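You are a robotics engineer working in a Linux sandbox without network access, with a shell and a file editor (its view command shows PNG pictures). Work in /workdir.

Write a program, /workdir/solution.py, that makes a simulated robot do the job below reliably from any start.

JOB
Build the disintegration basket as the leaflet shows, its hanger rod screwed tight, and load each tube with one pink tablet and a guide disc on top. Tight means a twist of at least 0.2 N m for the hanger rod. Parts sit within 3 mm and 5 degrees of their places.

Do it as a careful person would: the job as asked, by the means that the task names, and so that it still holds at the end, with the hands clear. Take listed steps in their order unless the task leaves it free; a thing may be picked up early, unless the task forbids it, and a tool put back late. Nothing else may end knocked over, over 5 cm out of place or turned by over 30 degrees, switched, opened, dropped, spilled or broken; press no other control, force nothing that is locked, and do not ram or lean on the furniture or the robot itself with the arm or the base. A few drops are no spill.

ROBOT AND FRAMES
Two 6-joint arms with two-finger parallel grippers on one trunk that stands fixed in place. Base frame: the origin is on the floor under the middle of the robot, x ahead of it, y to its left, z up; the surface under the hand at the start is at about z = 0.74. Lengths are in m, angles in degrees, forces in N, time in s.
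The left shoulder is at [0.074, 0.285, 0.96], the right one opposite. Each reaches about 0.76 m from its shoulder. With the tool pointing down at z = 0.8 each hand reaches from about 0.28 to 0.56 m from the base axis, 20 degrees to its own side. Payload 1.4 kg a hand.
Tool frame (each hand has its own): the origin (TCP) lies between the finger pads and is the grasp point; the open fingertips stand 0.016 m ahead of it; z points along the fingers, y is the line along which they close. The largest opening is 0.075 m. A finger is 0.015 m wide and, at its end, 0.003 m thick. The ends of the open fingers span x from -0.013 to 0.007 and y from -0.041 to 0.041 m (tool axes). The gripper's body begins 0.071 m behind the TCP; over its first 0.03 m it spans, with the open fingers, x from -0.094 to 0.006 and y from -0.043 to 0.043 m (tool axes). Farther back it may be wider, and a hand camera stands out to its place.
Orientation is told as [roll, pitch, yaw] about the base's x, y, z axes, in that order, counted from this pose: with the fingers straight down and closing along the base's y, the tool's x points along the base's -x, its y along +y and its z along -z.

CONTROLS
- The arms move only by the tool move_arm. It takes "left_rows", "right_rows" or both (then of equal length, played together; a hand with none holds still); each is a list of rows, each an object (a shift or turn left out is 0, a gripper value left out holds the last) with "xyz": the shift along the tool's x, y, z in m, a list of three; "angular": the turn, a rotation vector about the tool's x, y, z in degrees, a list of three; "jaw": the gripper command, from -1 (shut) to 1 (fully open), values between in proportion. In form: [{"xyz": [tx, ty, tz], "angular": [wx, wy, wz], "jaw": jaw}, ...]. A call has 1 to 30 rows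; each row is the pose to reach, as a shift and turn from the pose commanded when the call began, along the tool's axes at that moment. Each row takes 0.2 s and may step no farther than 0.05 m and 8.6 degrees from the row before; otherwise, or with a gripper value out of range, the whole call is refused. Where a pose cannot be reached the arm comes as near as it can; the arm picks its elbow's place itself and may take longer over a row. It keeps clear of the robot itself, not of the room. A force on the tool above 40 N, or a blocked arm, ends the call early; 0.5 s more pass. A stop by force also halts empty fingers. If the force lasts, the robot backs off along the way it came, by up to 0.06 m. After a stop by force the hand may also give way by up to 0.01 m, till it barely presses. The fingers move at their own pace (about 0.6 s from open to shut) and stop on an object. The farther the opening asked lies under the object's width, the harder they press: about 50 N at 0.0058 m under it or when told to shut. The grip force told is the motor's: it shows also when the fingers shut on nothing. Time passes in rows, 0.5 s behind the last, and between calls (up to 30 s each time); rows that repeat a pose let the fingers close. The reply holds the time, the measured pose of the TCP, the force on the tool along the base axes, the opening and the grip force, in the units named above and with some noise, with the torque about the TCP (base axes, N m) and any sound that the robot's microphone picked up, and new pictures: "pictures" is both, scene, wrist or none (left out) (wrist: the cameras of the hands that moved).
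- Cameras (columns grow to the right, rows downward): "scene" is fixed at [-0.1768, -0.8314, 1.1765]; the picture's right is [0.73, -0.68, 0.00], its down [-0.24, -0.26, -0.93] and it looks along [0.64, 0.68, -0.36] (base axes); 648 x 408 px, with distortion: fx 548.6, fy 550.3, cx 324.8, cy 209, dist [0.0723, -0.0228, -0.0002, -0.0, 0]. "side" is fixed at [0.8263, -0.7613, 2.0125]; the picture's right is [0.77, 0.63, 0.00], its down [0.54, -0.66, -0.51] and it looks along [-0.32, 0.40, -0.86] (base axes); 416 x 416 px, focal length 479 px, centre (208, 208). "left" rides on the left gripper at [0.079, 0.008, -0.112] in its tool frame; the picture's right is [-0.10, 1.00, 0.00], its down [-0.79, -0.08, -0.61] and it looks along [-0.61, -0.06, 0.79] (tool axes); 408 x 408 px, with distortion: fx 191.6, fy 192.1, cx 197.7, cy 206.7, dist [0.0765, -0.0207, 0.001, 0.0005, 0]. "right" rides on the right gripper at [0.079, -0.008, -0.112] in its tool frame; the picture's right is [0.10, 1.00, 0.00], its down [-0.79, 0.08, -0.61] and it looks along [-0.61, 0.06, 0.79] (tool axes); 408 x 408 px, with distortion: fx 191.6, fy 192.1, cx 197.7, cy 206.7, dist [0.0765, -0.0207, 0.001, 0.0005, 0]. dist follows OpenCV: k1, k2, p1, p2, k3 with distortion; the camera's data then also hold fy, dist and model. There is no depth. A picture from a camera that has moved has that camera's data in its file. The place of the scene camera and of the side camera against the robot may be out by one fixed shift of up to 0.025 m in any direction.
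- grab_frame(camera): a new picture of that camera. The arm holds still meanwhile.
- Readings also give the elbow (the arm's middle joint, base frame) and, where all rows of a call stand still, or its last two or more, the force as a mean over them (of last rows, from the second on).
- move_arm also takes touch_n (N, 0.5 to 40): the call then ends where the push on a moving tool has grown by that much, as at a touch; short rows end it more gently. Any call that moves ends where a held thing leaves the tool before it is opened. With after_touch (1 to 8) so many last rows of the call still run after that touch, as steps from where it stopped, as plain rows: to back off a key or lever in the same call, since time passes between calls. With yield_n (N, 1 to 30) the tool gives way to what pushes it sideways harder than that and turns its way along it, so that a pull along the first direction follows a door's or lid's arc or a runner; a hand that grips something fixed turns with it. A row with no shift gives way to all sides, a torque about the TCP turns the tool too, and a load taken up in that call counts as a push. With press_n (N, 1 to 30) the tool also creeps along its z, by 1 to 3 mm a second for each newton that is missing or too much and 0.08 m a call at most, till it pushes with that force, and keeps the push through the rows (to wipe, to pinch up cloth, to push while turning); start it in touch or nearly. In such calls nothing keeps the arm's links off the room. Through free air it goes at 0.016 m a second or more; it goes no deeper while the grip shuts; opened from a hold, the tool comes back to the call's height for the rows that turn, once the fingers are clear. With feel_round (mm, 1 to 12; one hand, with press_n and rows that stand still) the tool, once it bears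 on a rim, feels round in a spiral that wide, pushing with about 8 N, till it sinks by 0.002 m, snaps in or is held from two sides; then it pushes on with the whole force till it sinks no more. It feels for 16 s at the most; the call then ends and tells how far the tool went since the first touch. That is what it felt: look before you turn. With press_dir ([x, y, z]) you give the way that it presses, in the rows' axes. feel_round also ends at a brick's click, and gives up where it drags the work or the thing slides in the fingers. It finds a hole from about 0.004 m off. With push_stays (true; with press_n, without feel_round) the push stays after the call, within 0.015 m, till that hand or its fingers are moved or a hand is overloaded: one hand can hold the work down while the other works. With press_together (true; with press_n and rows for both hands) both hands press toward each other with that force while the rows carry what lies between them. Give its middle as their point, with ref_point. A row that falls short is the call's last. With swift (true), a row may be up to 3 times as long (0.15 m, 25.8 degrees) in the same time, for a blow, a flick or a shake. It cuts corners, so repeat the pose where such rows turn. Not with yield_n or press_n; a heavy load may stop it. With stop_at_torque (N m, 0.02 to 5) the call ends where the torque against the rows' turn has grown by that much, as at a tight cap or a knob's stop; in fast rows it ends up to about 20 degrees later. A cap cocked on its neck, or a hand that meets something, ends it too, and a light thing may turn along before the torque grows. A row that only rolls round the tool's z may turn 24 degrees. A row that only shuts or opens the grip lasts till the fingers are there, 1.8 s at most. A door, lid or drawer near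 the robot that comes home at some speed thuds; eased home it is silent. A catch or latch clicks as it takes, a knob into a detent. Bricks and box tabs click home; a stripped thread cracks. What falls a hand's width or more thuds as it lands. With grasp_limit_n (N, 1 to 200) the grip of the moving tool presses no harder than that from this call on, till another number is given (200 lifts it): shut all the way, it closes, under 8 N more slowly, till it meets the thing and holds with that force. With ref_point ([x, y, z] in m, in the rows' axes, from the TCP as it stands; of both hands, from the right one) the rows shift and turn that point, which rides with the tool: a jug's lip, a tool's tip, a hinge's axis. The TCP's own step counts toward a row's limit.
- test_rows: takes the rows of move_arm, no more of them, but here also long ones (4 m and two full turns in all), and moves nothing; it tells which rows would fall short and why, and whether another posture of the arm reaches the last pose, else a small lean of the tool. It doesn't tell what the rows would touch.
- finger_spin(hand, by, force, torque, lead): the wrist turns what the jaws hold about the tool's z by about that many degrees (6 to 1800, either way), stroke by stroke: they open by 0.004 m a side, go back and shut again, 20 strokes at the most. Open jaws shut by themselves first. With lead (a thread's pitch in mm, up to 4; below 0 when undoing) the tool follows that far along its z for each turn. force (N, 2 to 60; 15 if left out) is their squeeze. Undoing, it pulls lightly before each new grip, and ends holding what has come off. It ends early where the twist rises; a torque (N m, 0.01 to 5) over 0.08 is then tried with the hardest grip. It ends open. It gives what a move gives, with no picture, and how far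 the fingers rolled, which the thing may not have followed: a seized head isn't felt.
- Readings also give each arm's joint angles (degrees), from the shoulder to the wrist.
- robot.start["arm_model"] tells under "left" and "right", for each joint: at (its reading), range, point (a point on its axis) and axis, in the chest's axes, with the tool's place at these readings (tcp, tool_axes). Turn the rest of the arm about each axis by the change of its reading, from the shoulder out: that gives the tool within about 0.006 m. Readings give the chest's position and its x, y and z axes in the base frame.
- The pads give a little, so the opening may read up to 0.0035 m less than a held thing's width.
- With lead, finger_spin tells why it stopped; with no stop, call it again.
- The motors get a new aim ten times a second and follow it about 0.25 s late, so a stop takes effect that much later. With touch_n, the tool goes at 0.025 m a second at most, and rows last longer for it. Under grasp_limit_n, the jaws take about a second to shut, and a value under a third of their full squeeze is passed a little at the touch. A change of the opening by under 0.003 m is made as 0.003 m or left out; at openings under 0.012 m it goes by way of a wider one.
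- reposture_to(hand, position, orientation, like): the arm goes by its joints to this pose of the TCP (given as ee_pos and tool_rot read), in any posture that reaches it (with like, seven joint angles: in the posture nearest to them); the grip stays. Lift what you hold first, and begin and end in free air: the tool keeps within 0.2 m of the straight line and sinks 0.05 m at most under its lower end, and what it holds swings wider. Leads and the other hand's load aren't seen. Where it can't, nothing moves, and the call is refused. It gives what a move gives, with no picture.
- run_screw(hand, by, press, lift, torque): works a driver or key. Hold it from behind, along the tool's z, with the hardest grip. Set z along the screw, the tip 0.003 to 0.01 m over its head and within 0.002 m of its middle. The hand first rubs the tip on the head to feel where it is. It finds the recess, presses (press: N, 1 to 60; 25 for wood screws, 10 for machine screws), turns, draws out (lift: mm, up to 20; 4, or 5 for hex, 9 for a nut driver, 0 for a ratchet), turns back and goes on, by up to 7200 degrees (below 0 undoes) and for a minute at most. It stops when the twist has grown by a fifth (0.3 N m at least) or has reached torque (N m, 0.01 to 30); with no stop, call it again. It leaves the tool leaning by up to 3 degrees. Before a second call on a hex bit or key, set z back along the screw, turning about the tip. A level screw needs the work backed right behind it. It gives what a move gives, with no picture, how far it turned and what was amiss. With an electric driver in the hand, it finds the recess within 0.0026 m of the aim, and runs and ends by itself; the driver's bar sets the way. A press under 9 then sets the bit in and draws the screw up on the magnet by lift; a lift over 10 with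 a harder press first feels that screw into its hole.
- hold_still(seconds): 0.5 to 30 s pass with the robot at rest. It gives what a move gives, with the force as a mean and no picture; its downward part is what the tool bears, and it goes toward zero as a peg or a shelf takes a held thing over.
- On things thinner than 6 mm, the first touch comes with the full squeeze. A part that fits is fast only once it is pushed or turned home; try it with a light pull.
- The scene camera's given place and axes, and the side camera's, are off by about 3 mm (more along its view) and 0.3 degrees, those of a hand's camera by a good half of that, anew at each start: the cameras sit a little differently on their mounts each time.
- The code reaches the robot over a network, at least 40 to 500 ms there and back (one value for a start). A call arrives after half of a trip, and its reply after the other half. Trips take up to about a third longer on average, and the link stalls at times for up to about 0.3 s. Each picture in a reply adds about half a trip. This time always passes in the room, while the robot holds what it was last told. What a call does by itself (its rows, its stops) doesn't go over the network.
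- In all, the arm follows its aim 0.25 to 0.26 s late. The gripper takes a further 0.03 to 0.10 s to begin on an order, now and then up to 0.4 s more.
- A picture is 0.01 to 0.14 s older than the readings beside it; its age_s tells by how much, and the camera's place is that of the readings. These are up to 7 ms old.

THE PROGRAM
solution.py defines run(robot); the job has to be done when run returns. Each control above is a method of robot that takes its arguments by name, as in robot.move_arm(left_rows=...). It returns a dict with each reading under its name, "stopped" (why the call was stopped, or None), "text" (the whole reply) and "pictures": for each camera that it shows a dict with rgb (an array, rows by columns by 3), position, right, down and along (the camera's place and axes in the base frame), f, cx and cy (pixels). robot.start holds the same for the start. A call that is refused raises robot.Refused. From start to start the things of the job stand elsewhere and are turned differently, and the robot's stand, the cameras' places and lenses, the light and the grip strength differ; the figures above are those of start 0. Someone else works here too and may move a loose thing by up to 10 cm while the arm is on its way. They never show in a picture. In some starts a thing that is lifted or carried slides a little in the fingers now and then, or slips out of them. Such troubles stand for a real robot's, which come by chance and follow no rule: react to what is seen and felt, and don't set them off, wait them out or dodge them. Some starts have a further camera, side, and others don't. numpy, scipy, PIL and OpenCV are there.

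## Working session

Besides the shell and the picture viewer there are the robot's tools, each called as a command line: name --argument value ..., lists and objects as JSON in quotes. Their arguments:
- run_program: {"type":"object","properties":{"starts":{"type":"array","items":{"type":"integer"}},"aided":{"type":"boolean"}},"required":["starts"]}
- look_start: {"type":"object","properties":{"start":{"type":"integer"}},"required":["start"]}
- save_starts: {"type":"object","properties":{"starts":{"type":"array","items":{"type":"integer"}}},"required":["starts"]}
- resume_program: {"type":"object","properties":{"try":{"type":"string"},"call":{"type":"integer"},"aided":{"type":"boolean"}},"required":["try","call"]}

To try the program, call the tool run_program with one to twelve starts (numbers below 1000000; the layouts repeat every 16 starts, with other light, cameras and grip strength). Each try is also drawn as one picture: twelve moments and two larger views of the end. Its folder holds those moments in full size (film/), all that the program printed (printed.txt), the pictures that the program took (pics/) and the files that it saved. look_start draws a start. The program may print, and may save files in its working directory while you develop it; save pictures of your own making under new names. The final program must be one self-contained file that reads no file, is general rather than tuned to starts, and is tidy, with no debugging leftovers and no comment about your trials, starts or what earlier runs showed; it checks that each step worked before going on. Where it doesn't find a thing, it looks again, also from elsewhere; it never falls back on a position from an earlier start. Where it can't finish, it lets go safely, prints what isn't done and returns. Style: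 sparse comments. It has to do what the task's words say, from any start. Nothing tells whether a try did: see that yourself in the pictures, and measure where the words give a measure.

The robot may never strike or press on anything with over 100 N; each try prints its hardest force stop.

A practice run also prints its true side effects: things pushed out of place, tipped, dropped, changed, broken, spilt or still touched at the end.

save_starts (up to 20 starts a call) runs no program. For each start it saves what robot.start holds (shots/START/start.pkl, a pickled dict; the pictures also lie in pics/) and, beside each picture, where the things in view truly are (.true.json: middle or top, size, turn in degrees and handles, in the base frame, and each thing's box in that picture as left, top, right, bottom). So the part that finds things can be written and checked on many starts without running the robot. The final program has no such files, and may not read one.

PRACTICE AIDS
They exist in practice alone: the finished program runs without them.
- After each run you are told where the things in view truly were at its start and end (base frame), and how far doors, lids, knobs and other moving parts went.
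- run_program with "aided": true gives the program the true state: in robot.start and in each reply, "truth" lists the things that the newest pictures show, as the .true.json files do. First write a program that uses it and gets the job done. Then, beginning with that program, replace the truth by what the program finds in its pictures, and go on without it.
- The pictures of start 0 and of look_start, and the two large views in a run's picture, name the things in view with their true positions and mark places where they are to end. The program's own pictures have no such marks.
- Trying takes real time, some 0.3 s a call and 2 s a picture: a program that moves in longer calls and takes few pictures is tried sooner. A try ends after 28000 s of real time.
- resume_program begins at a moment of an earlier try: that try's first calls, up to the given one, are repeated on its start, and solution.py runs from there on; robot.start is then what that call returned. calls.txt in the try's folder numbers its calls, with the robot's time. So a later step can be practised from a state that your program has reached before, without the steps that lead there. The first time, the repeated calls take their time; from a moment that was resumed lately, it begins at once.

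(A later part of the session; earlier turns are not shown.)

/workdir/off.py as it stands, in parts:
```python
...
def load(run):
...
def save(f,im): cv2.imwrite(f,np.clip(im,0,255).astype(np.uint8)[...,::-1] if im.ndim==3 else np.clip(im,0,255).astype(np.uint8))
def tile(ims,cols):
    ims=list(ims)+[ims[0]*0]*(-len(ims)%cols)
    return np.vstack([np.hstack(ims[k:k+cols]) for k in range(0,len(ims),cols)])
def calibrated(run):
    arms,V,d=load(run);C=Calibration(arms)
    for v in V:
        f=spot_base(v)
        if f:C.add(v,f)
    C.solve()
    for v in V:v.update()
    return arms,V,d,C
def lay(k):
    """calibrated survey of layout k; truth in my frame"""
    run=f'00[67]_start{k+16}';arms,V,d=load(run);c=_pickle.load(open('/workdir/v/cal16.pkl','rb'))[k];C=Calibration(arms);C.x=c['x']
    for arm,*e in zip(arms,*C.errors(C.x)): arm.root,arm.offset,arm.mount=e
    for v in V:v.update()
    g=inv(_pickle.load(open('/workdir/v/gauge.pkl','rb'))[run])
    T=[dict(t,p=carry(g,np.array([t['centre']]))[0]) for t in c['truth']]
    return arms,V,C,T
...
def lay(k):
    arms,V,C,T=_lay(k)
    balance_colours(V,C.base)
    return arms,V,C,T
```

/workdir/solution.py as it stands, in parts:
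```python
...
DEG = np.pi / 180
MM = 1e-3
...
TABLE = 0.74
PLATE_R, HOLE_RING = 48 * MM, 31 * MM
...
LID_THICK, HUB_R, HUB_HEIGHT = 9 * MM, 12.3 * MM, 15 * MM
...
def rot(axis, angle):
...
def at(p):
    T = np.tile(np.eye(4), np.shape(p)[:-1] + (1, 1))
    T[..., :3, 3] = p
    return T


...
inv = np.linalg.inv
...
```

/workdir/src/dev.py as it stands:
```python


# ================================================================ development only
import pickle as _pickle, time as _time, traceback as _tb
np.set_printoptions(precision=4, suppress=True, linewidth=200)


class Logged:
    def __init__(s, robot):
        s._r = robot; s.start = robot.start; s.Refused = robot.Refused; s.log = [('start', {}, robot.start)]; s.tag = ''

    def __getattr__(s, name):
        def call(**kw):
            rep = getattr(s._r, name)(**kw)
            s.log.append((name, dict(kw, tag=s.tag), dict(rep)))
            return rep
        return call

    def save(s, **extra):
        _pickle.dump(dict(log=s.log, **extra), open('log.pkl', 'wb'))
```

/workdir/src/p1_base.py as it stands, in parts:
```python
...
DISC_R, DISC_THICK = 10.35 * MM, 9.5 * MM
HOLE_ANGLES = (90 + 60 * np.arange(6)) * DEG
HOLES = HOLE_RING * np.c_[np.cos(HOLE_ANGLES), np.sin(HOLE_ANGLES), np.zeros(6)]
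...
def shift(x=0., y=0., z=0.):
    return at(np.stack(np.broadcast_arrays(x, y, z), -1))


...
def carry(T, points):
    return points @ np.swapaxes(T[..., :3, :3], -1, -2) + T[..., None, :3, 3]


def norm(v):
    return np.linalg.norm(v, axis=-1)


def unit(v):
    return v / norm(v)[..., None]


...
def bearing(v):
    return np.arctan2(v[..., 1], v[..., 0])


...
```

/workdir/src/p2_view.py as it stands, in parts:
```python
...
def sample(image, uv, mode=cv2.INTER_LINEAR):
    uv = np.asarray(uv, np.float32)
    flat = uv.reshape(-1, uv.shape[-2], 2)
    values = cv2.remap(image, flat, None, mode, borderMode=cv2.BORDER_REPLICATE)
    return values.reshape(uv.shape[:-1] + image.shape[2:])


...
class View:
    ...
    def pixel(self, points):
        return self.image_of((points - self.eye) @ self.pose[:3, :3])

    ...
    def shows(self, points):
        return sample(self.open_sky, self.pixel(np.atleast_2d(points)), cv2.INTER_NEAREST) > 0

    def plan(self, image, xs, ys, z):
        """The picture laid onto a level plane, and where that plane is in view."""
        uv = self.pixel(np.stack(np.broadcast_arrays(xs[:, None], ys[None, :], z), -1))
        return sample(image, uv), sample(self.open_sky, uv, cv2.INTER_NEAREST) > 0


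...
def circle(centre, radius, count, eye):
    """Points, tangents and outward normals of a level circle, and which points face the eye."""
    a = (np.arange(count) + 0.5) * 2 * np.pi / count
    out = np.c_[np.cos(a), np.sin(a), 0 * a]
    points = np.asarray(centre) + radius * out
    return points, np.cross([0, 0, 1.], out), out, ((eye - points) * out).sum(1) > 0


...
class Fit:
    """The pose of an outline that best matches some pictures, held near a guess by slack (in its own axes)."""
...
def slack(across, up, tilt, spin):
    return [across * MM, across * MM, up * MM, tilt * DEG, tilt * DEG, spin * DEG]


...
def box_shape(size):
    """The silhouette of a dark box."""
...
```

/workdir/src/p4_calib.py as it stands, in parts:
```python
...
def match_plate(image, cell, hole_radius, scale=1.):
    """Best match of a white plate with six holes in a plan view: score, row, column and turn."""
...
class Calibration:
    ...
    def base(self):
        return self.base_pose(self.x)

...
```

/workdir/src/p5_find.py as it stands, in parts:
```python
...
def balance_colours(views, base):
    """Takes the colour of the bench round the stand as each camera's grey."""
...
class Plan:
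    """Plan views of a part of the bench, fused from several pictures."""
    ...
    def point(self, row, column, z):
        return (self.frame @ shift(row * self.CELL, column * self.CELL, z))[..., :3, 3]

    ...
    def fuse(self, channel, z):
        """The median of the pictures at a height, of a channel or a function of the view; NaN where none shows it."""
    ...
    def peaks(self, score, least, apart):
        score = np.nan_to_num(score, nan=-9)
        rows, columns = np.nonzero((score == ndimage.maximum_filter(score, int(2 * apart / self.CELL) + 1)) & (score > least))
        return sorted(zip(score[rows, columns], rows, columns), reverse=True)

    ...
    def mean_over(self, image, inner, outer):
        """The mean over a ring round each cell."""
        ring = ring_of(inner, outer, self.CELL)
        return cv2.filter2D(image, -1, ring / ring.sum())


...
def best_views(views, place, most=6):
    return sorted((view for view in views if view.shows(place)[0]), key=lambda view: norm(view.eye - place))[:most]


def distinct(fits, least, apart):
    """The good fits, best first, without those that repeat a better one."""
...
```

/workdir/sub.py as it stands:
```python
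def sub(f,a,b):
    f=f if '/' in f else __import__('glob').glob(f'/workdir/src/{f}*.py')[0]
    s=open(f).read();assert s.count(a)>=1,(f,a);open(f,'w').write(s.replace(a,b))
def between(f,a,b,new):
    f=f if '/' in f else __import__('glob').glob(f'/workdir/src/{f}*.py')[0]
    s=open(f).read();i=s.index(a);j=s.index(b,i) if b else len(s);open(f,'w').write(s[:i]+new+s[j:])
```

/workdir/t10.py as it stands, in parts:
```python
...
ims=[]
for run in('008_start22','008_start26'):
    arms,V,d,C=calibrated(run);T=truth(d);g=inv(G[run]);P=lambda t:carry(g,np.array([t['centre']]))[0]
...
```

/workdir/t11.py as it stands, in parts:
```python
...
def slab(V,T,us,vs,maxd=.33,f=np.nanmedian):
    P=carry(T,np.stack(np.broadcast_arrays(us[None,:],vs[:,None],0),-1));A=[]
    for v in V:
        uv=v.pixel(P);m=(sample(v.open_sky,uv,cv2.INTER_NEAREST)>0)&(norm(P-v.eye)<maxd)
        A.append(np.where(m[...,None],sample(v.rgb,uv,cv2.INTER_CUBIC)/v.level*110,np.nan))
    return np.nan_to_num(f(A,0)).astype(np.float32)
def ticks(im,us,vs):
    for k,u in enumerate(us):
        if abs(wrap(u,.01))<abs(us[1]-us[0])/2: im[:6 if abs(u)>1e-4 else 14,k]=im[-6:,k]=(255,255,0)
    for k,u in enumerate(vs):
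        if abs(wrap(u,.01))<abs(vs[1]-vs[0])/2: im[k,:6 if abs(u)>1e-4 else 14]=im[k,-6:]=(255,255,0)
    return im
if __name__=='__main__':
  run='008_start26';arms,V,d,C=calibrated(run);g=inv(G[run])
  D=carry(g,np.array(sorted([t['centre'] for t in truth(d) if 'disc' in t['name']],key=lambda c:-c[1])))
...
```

View /workdir/v/a.png

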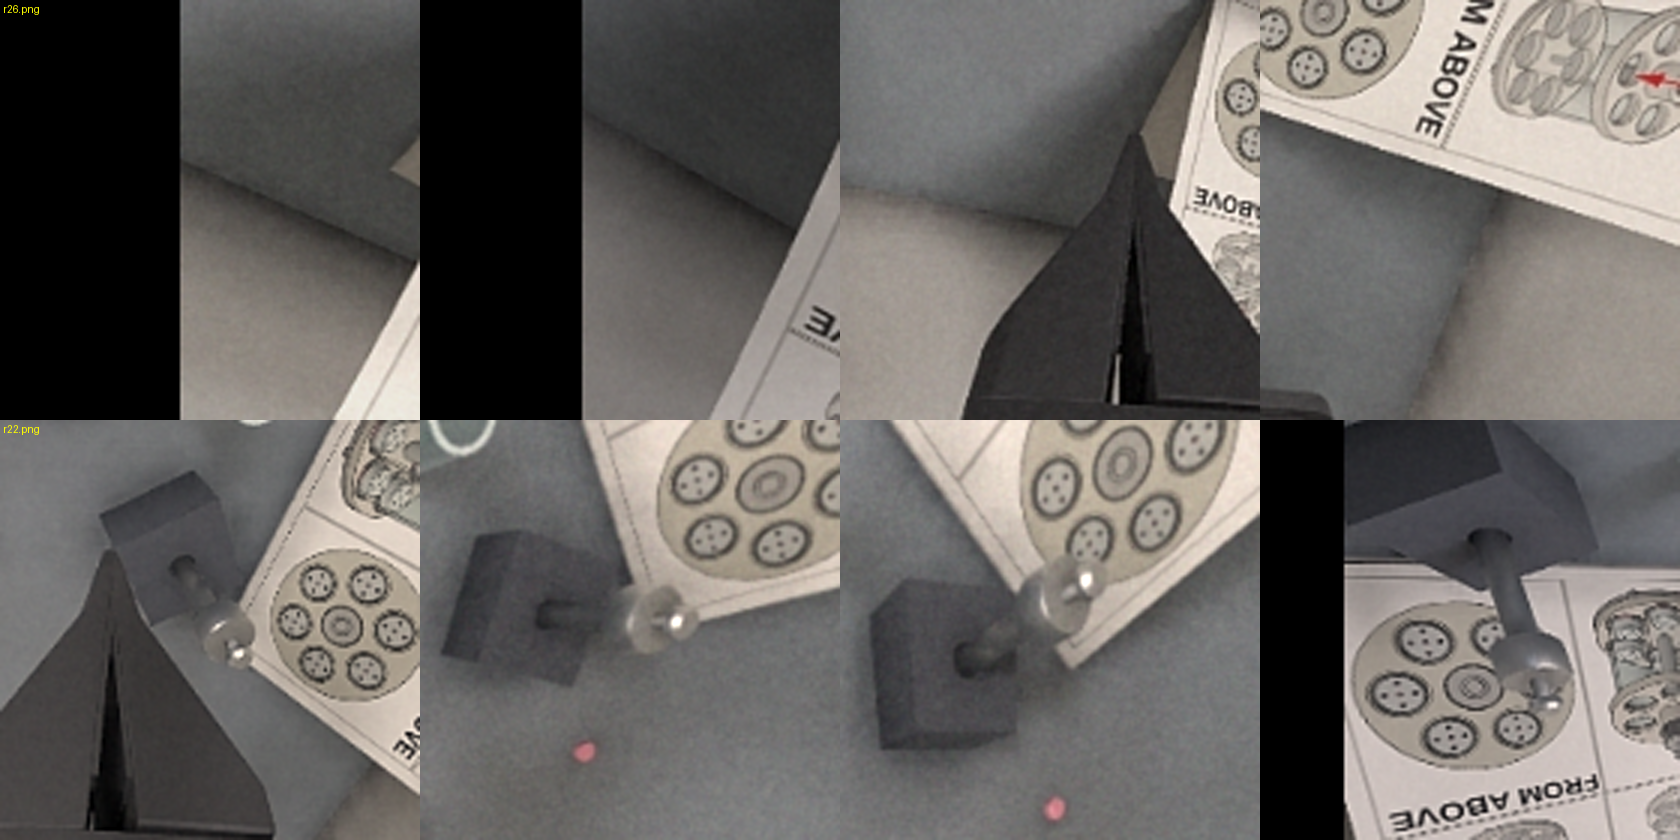

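```bash
cd /workdir && cat > e.py <<'E'
from sub import *
sub('p1','HOLE_ANGLES =','HOLDER, DISC_RACK = (60 * MM, 60 * MM, 40 * MM), (270 * MM, 110 * MM, 6 * MM)\nHOLE_ANGLES =')
E
python e.py
cat >> src/p5_find.py <<'E'


def find_lid(plan):
    fits = []
    grey = np.nan_to_num(plan.fuse('grey', TABLE + LID_THICK), nan=1)
    for _ in range(3):
        _, row, column, turn = match_plate(grey, plan.CELL, 11 * MM)
        guess = at(plan.point(row, column, TABLE + LID_THICK)) @ rot(Z, bearing(plan.frame[:3, 0]) + turn)
        grey = cv2.circle(grey.copy(), (column, row), int(PLATE_R / plan.CELL), 1., -1)
        if best_views(plan.views, guess[:3, 3]):
            fits.append(Fit(best_views(plan.views, guess[:3, 3]), lid_shape, guess, slack(6, 2, 1, 6)))
    return distinct(fits, 0.2, 0.05)


def find_holder(plan):
    grey = np.fmax(plan.fuse('grey', TABLE + 0.008), plan.fuse('grey', TABLE + 0.034))
    grey = np.clip(np.nan_to_num(grey, nan=1), 0.5, 1.1)
    fits = []
    for _, row, column in plan.peaks(plan.mean_over(grey, 0.045, 0.06) - plan.mean_over(grey, 0, 0.028), 0.08, 0.03)[:7]:
        guess = at(plan.point(row, column, TABLE + HOLDER[2] / 2))
        views = best_views(plan.views, guess[:3, 3], 5)
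        fits += [Fit(views, box_shape(HOLDER), guess @ rot(Z, turn), slack(10, 1, 0.1, 15), (7, 5, 3, 2, 1.5))
                 for turn in np.arange(0, 90, 22.5) * DEG if views]
    return distinct(fits, 0.2, 0.05)
E
cat > t15.py <<'E'
exec(open('off.py').read())
for k in range(16):
  arms,V,C,T=lay(k)
  t0=_time.time()
  P=Plan(V,C.base,-.26,.3,.62)
  s=''
  for F in find_lid(P),find_holder(P):
    for f in F[:3]:
      p=carry(inv(C.base),f.place[None])[0];s+=f' [{f.quality:.2f} {p[0]*1e3:.0f},{p[1]*1e3:.0f},{f.place[2]*1e3:.0f}]'
    s+=' |'
  print(k,f'{_time.time()-t0:.1f}s',s)
E
python t15.py
cat > t14.py <<'E'
exec(open('t11.py').read().split("if __name__")[0])
ims=[]
for run in ('008_start26','008_start22','008_start17'):
  arms,V,d,C=calibrated(run);balance_colours(V,C.base)
  P=Plan([v for v in V if v.tag=='survey'],C.base,-.23,.3,.62)
  H=find_holder(P)[0];H=Fit(best_views(V,H.place,16),box_shape(HOLDER),H.pose,slack(4,2,.1,4));print(H.quality,H.place)
  p=H.place*[1,1,0]
  W=sorted([v for v in V if v.shows(p+[0,0,.86])[0] and v.shows(p+[0,0,.8])[0]],key=lambda v:norm(v.eye-p-[0,0,.85])/unit(v.eye-p-[0,0,.85])[:2].dot(unit(v.eye-p-[0,0,.85])[:2]))[:3]
  for v in W:
    us=np.arange(-.03,.03,.0003);vs=np.arange(.15,.02,-.0003)
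    T=at(p+[0,0,.74])@rot(Z,bearing(p-v.eye)-np.pi/2)@rot(X,np.pi/2)
    im=sample(v.colour,v.pixel(carry(T,np.stack(np.broadcast_arrays(us[None],vs[:,None],0),-1))),cv2.INTER_CUBIC)*120
    im=ticks(im,us,vs-.1);e=v.eye-p-[0,0,.85];cv2.putText(im,f'{np.arcsin(unit(e)[2])/DEG:.0f} {norm(e):.2f}',(20,420),0,.5,(255,255,0));ims.append(im)
save('v/a.png',tile(ims,9))
E
python t14.py
```

```text
0 2.9s  [0.94 -46,404,750] [0.44 4,3,760] | [0.58 95,-219,755] [0.45 56,497,762] [0.42 -64,-182,758] |
1 2.0s  [0.98 -135,182,749] [0.27 7,-1,752] | [0.40 156,-210,762] [0.39 59,490,762] [0.34 -111,-184,760] |
2 1.8s  [0.96 -166,-27,748] [0.25 5,-0,756] | [0.36 128,-220,759] [0.35 59,498,761] [0.29 -46,40,760] |
3 2.2s  [0.95 -141,-34,748] [0.26 8,5,750] | [0.56 150,-201,758] [0.42 304,-247,759] [0.32 60,489,762] |
4 2.1s  [0.95 -144,12,749] [0.52 3,-0,763] | [0.85 152,-194,758] [0.59 56,504,762] [0.32 -49,41,760] |
5 2.1s  [0.95 -82,328,749] [0.36 7,-0,755] | [0.86 103,-212,758] [0.37 58,496,761] [0.36 -52,-163,760] |
6 2.5s  [0.97 -118,261,749] [0.31 9,1,752] | [0.44 57,495,761] [0.43 153,-143,759] [0.37 -51,-144,758] |
7 2.4s  [0.75 -146,180,752] [0.32 8,11,753] | [0.45 56,500,761] [0.25 -52,-46,761] [0.25 -115,-156,760] |
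8 2.5s  [0.96 -123,333,748] [0.25 8,6,751] | [0.75 106,-178,760] [0.43 58,498,761] [0.36 303,-234,759] |
9 2.4s  [0.96 -113,138,749] [0.30 9,2,751] | [0.88 119,-136,758] [0.51 -118,-186,760] [0.37 53,491,764] |
10 2.1s  [0.95 -162,197,748] [0.32 8,3,751] | [0.42 61,496,760] [0.39 -258,-170,761] [0.34 80,-146,759] |
11 2.0s  [0.97 -106,348,749] [0.32 7,-2,755] | [0.85 72,-163,759] [0.44 -168,-197,759] [0.40 57,495,762] |
12 2.0s  [0.90 -125,283,749] [0.27 7,3,753] | [0.57 110,-148,760] [0.47 -73,-187,760] [0.38 57,498,759] |
13 2.3s  [0.97 -150,336,749] [0.40 9,8,754] | [0.54 53,-205,759] [0.52 55,498,761] [0.39 -98,-181,756] |
14 2.0s  [0.97 -143,200,748] [0.23 5,-6,751] | [0.46 116,-205,755] [0.39 57,500,761] [0.33 -114,-357,760] |
15 2.6s  [0.92 -169,-20,748] [0.64 1,1,765] | [0.56 50,513,759] [0.40 -117,-562,760] [0.40 -41,-47,761] |
0.7318840579710145 [ 0.526  -0.136   0.7591]
0.8396017699115044 [ 0.6439 -0.0947  0.7587]
0.8342189160467588 [ 0.6019 -0.2168  0.7588]
```

View /workdir/v/a.png

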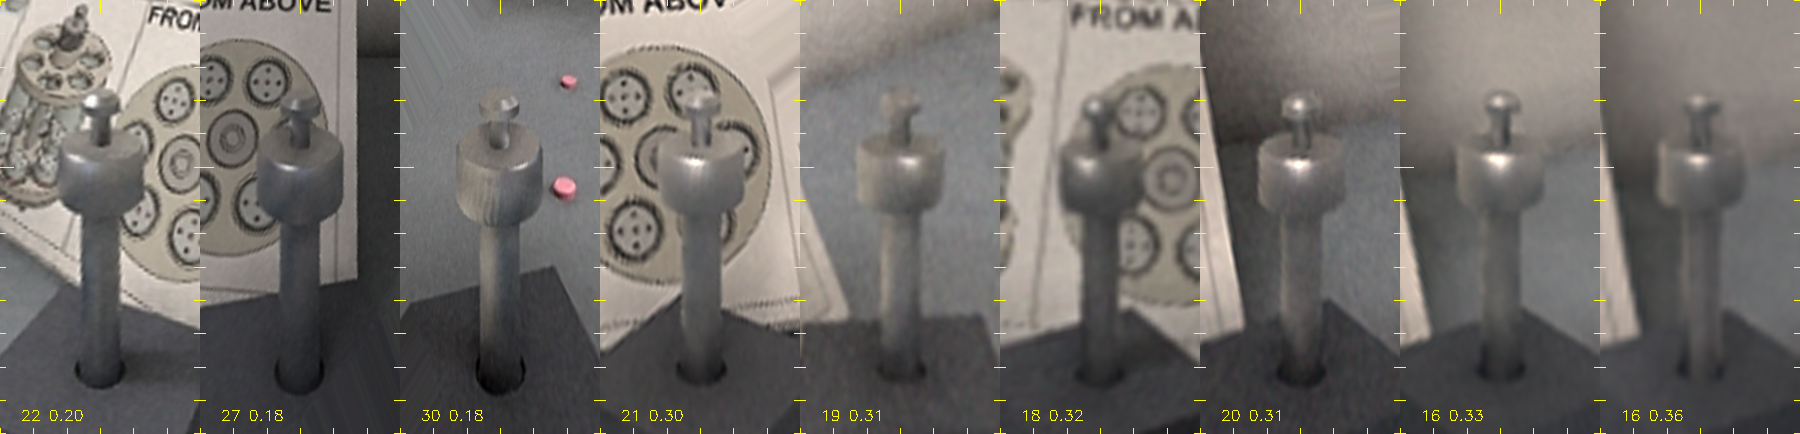

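```bash
cd /workdir && cat > e.py <<'E'
from sub import *
between('p5','    def rectangle','    def mean_over','''    def rectangles(self, image, length, width, turns, most=1, band=0.012):
        """Poses on the bench where a rectangle stands out most above its border."""
        half = int((np.hypot(length, width) / 2 + band) / self.CELL)
        u, v = np.mgrid[-half:half + 1, -half:half + 1] * self.CELL
        scores = []
        for turn in turns:
            along, across = u * np.cos(turn) + v * np.sin(turn), v * np.cos(turn) - u * np.sin(turn)
            out = np.maximum(abs(along) - length / 2, abs(across) - width / 2)
            inside, border = (out < 0) & (out > -2 * band), (out > 0) & (out < band)
            scores.append(cv2.filter2D(image, -1, np.float32(inside / inside.sum() - border / border.sum())))
        scores = np.array(scores)
        return [at(self.point(row, column, TABLE)) @ rot(Z, bearing(self.frame[:3, 0]) + turns[scores[:, row, column].argmax()])
                for _, row, column in self.peaks(scores.max(0), 0.03, 0.03)[:most]]

''')
between('p5','def find_holder',None,'''def find_block(plan, size, turns, most):
    """A dark block of this size on the bench."""
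    grey = np.fmax(plan.fuse('grey', TABLE + 0.004), plan.fuse('grey', TABLE + size[2]))
    fits = []
    for guess in plan.rectangles(-np.clip(np.nan_to_num(grey, nan=1), 0.5, 1.05), *size[:2], turns, most):
        views = best_views(plan.views, guess[:3, 3])
        fits += [Fit(views, box_shape(size), guess @ shift(z=size[2] / 2), slack(6, 1, 0.1, 6))] if views else []
    return distinct(fits, 0.2, 0.05)
''')
E
python e.py
cat > t15.py <<'E'
exec(open('off.py').read())
for k in range(16):
  arms,V,C,T=lay(k)
  t0=_time.time()
  P=Plan(V,C.base,-.26,.3,.62)
  s=''
  for F in find_block(P,DISC_RACK,np.arange(0,180,3)*DEG,2),find_block(P,HOLDER,np.arange(0,90,6)*DEG,6):
    for f in F[:3]:
      p=carry(inv(C.base),f.place[None])[0];s+=f' [{f.quality:.2f} {p[0]*1e3:.0f},{p[1]*1e3:.0f},{f.place[2]*1e3:.0f}]'
    s+=' |'
  print(k,f'{_time.time()-t0:.1f}s',s)
E
python t15.py
```

```text
0 1.9s  [0.52 -75,-286,742] [0.48 70,607,741] | [0.38 55,494,762] [0.33 -93,-375,760] [0.33 -45,-47,761] |
1 2.0s  [0.90 -64,-280,742] [0.48 70,602,742] | [0.78 160,-206,759] [0.41 59,501,760] [0.27 16,-51,760] |
2 2.1s  [0.87 -92,-250,742] [0.43 70,609,743] | [0.36 56,496,763] [0.31 -113,-145,760] [0.25 126,-225,760] |
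3 2.0s  [0.92 -97,-263,743] [0.41 73,606,742] | [0.35 -42,-46,762] [0.31 61,489,761] [0.23 285,-262,758] |
4 2.0s  [0.55 72,612,744] [0.38 -92,-252,741] | [0.52 148,-194,760] [0.39 59,493,761] [0.31 -39,38,759] |
5 2.0s  [0.89 -34,-270,742] [0.46 71,609,742] | [0.86 103,-212,758] [0.41 56,499,761] [0.40 -52,-163,760] |
6 2.1s  [0.86 -33,-249,742] [0.56 70,603,743] | [0.39 60,490,762] [0.37 -52,-150,760] [0.31 149,-150,760] |
7 1.9s  [0.60 -90,-262,738] [0.44 70,600,742] | [0.42 59,493,761] [0.26 -118,-356,760] [0.23 -67,11,762] |
8 2.1s  [0.91 -83,-238,742] [0.46 71,610,742] | [0.39 95,-178,761] [0.37 60,490,762] [0.31 -42,-47,762] |
9 1.9s  [0.92 -92,-289,743] [0.33 66,614,745] | [0.89 119,-136,759] [0.47 -119,-185,760] [0.37 55,496,760] |
10 1.9s  [0.88 -111,-259,743] [0.52 70,601,743] | [0.39 59,498,760] [0.30 -57,-47,761] [0.28 -260,-91,760] |
11 2.2s  [0.92 -136,-296,743] [0.46 67,608,745] | [0.38 55,493,763] [0.33 -42,-47,763] [0.31 -162,-190,760] |
12 2.0s  [0.95 -43,-290,742] [0.43 70,611,743] | [0.84 112,-146,758] [0.33 61,498,760] [0.33 32,-51,760] |
13 2.0s  [0.83 -106,-284,741] [0.53 69,603,743] | [0.48 55,498,761] [0.37 -102,-187,760] [0.36 298,-260,758] |
14 1.9s  [0.84 -90,-262,741] [0.44 70,606,743] | [0.31 60,493,761] [0.29 111,-207,759] [0.29 -114,-357,760] |
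15 1.8s  [0.74 -72,-285,743] | [0.28 27,500,761] [0.25 -41,-49,761] |
```

```bash
cd /workdir && cat > t12.py <<'E'
exec(open('off.py').read())
ims=[]
for k,p in {0:(95,-219),2:(128,-220),3:(150,-201),7:(10,-220),10:(80,-130),11:(72,-163),13:(53,-205),15:(150,-220)}.items():
  arms,V,C,T=lay(k)
  P=Plan(V,C.base@shift(p[0]*MM,p[1]*MM),-.1,.1,.1)
  ims.append(np.vstack([cv2.resize(np.nan_to_num(P.fuse('grey',z))[::-1,::-1]*150,None,fx=2,fy=2) for z in (.744,.76,.78)]))
save('v/a.png',tile(ims,8))
E
python t12.py
```

```text
(no output)
```

View /workdir/v/a.png

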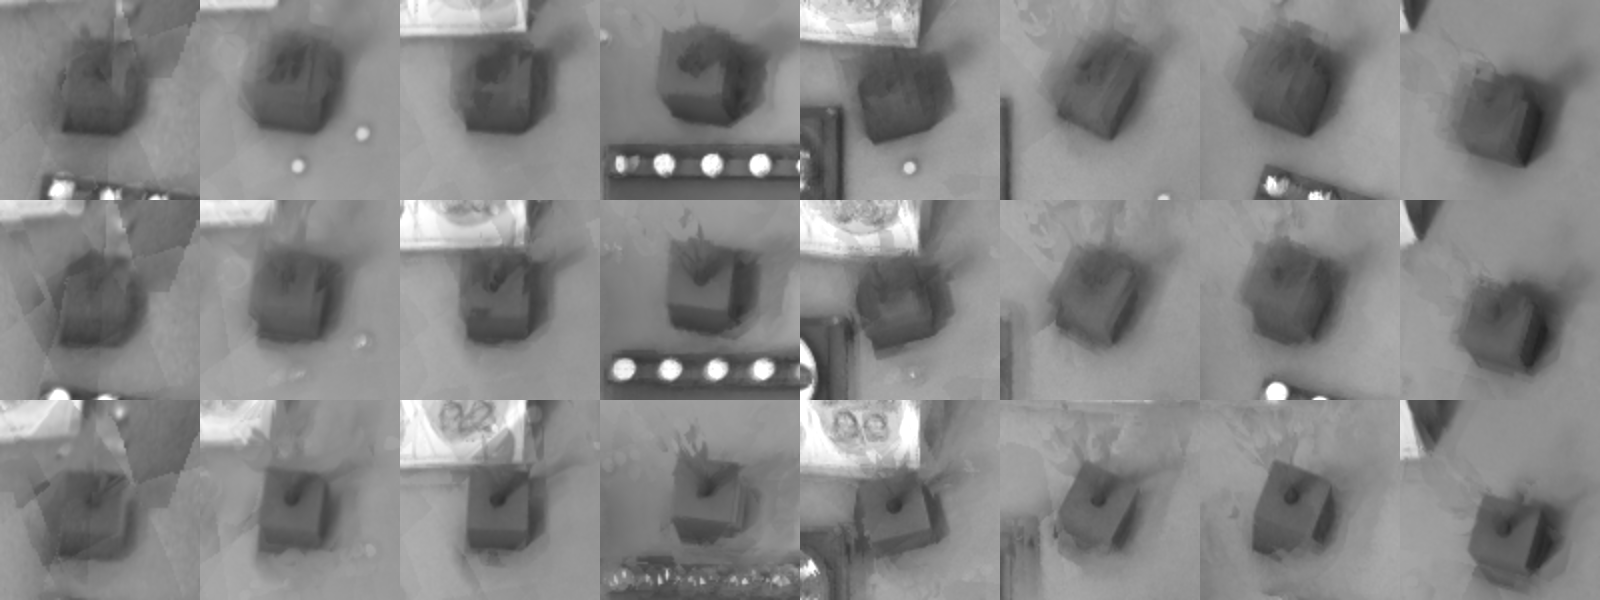

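```bash
cd /workdir && cat >> src/p5_find.py <<'E'


def find_holder(plan):
    top = np.nan_to_num(plan.fuse('grey', TABLE + HOLDER[2]), nan=1)
    foot = np.nan_to_num(plan.fuse('grey', TABLE + 0.004), nan=1)
    grey = np.clip(np.maximum(top, foot), 0.5, 1.1)
    block = plan.mean_over(grey, 0.05, 0.065) - plan.mean_over(grey, 0, 0.026)
    hole = np.minimum(plan.mean_over(top, 0.011, 0.02), 0.85) - plan.mean_over(top, 0, 0.005)
    fits = []
    for _, row, column in plan.peaks(np.minimum(hole, 0.4 * block) + 0.2 * hole, 0.02, 0.015)[:8]:
        guess = at(plan.point(row, column, TABLE + HOLDER[2] / 2))
        views = best_views(plan.views, guess[:3, 3], 5)
        fits += [Fit(views, box_shape(HOLDER), guess @ rot(Z, turn), slack(4, 1, 0.1, 10), (3, 2, 1.5))
                 for turn in np.arange(0, 90, 15) * DEG if views]
    return distinct(fits, 0.2, 0.05)
E
sed -i 's/find_block(P,HOLDER,np.arange(0,90,6)\*DEG,6)/find_holder(P)/; s/find_block(P,DISC_RACK,np.arange(0,180,3)\*DEG,2),//; s/find_holder(P):/[find_holder(P)]:/' t15.py; python t15.py
```

```text
0 1.6s  [0.73 92,-214,758] [0.43 46,503,759] [0.30 -44,-53,760] |
1 1.5s  [0.75 160,-206,759] [0.42 46,503,760] [0.36 -40,-47,761] |
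2 1.5s  [0.75 128,-213,759] [0.37 70,497,761] [0.26 -44,-44,759] |
3 1.5s  [0.58 149,-202,760] [0.38 47,501,760] [0.34 -38,-51,758] |
4 1.3s  [0.85 152,-194,758] [0.57 57,504,762] [0.33 -49,41,761] |
5 1.3s  [0.86 103,-212,758] [0.37 46,501,760] [0.27 -46,-51,760] |
6 1.4s  [0.81 144,-131,759] [0.51 46,501,760] [0.29 23,-54,760] |
7 1.2s  [0.65 22,-229,757] [0.43 47,501,761] [0.27 -64,-4,760] |
8 1.4s  [0.86 107,-178,759] [0.35 46,500,760] [0.32 288,-225,761] |
9 1.4s  [0.87 119,-136,758] [0.41 46,499,759] |
10 1.4s  [0.76 74,-125,758] [0.39 72,498,759] [0.33 -41,-48,760] |
11 1.6s  [0.88 72,-162,758] [0.36 69,493,761] [0.31 -142,-186,763] |
12 1.5s  [0.81 111,-146,758] [0.46 -41,-46,761] [0.35 46,502,760] |
13 1.4s  [0.65 55,-199,759] [0.47 55,501,758] [0.33 302,-270,759] |
14 1.6s  [0.81 113,-193,758] [0.37 46,502,761] [0.26 37,-49,760] |
15 1.4s  [0.45 -129,-550,760] [0.37 120,-228,761] [0.35 275,-128,760] |
```

```bash
cd /workdir && cat > t14.py <<'E'
exec(open('t11.py').read().split("if __name__")[0])
c=_pickle.load(open('v/cal16.pkl','rb'))
for k in range(16):
  print(k,[(t['name'][:7],t['centre'],t['tilt'],t['yaw']) for t in c[k]['truth'] if (t['tilt']%180>3 and t['tilt']%180<177 and 'tube' not in t['name']) or ('tablet' in t['name'] and t['centre'][2]>.7445) or ('tube' in t['name'] and 3<t['tilt']%90<87)])
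ims=[]
for k in (5,2,10):
  arms,V,C,T=lay(k)
  P=Plan(V,C.base,-.26,.36,.62)
  g=np.clip(np.nan_to_num(P.fuse('grey',.744),nan=1),.9,1.5)
  best=None
  u,v=np.mgrid[-115:116,-115:116]*P.CELL
  for turn in np.arange(-24,24.1,1)*DEG:
    a,b=u*np.cos(turn)+v*np.sin(turn),v*np.cos(turn)-u*np.sin(turn)
    K=np.sign(a)*(abs(a)<.012)*(abs(b)<.215);s=cv2.filter2D(g,-1,np.float32(K/abs(K).sum()));_,sc,_,(cc,r)=cv2.minMaxLoc(s)
    if best is None or sc>best[0]:best=(sc,r,cc,turn)
  F=at(P.point(best[1],best[2],TABLE))@rot(Z,C.x[2]+best[3]);print(best,F[:3,3])
  us=np.arange(-.26,.26,.001);vs=np.arange(.36,-.02,-.001);res=[]
  for lean in range(10,45,3):
    T_=F@rot(Y,lean*DEG)@rot(Z,-np.pi/2)@rot(X,np.pi/2)
    sd=slab(V,T_,us[80:-80:2],vs[150:-30:2],.7,np.nanstd).mean();res.append((round(float(sd),1),lean))
  print(res);lean=min(res)[1]
  ims.append(ticks(slab(V,F@rot(Y,lean*DEG)@rot(Z,-np.pi/2)@rot(X,np.pi/2),us,vs,.8),us,vs))
save('v/a.png',tile(ims,3))
E
sed -i 's#/v.level\*110#/v.arm.bench_colour*110#' t11.py; python t14.py
```

```text
0 []
1 [('pink te', [0.373, -0.252, 0.749], 0, -6.0)]
2 []
3 []
4 [('pink te', [0.394, 0.009, 0.752], 56, 139.0)]
5 [('pink te', [0.474, -0.058, 0.746], 90, -90.0)]
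6 []
7 []
8 []
9 []
10 [('pink te', [0.315, -0.142, 0.749], 180, 140.0)]
11 []
12 []
13 []
14 [('pink te', [0.36, -0.208, 0.749], 0, 13.0)]
15 [('pink te', [0.322, -0.108, 0.749], 180, -7.0)]
(0.20283512771129608, 239, 320, np.float64(0.0)) [ 0.7682 -0.0413  0.74  ]
[(22.0, 10), (21.3, 13), (20.6, 16), (19.6, 19), (18.4, 22), (16.9, 25), (14.8, 28), (12.9, 31), (14.9, 34), (16.6, 37), (17.9, 40), (19.0, 43)]
(0.18264828622341156, 236, 317, np.float64(0.03490658503988659)) [0.6629 0.0091 0.74  ]
[(22.8, 10), (22.0, 13), (21.4, 16), (20.6, 19), (19.2, 22), (17.3, 25), (14.6, 28), (14.9, 31), (17.5, 34), (19.4, 37), (21.0, 40), (22.2, 43)]
(0.18755681812763214, 204, 340, np.float64(-0.08726646259971647)) [0.6015 0.049  0.74  ]
[(33.7, 10), (33.0, 13), (32.2, 16), (31.3, 19), (29.9, 22), (27.8, 25), (24.2, 28), (24.7, 31), (28.2, 34), (30.3, 37), (31.8, 40), (33.0, 43)]
```

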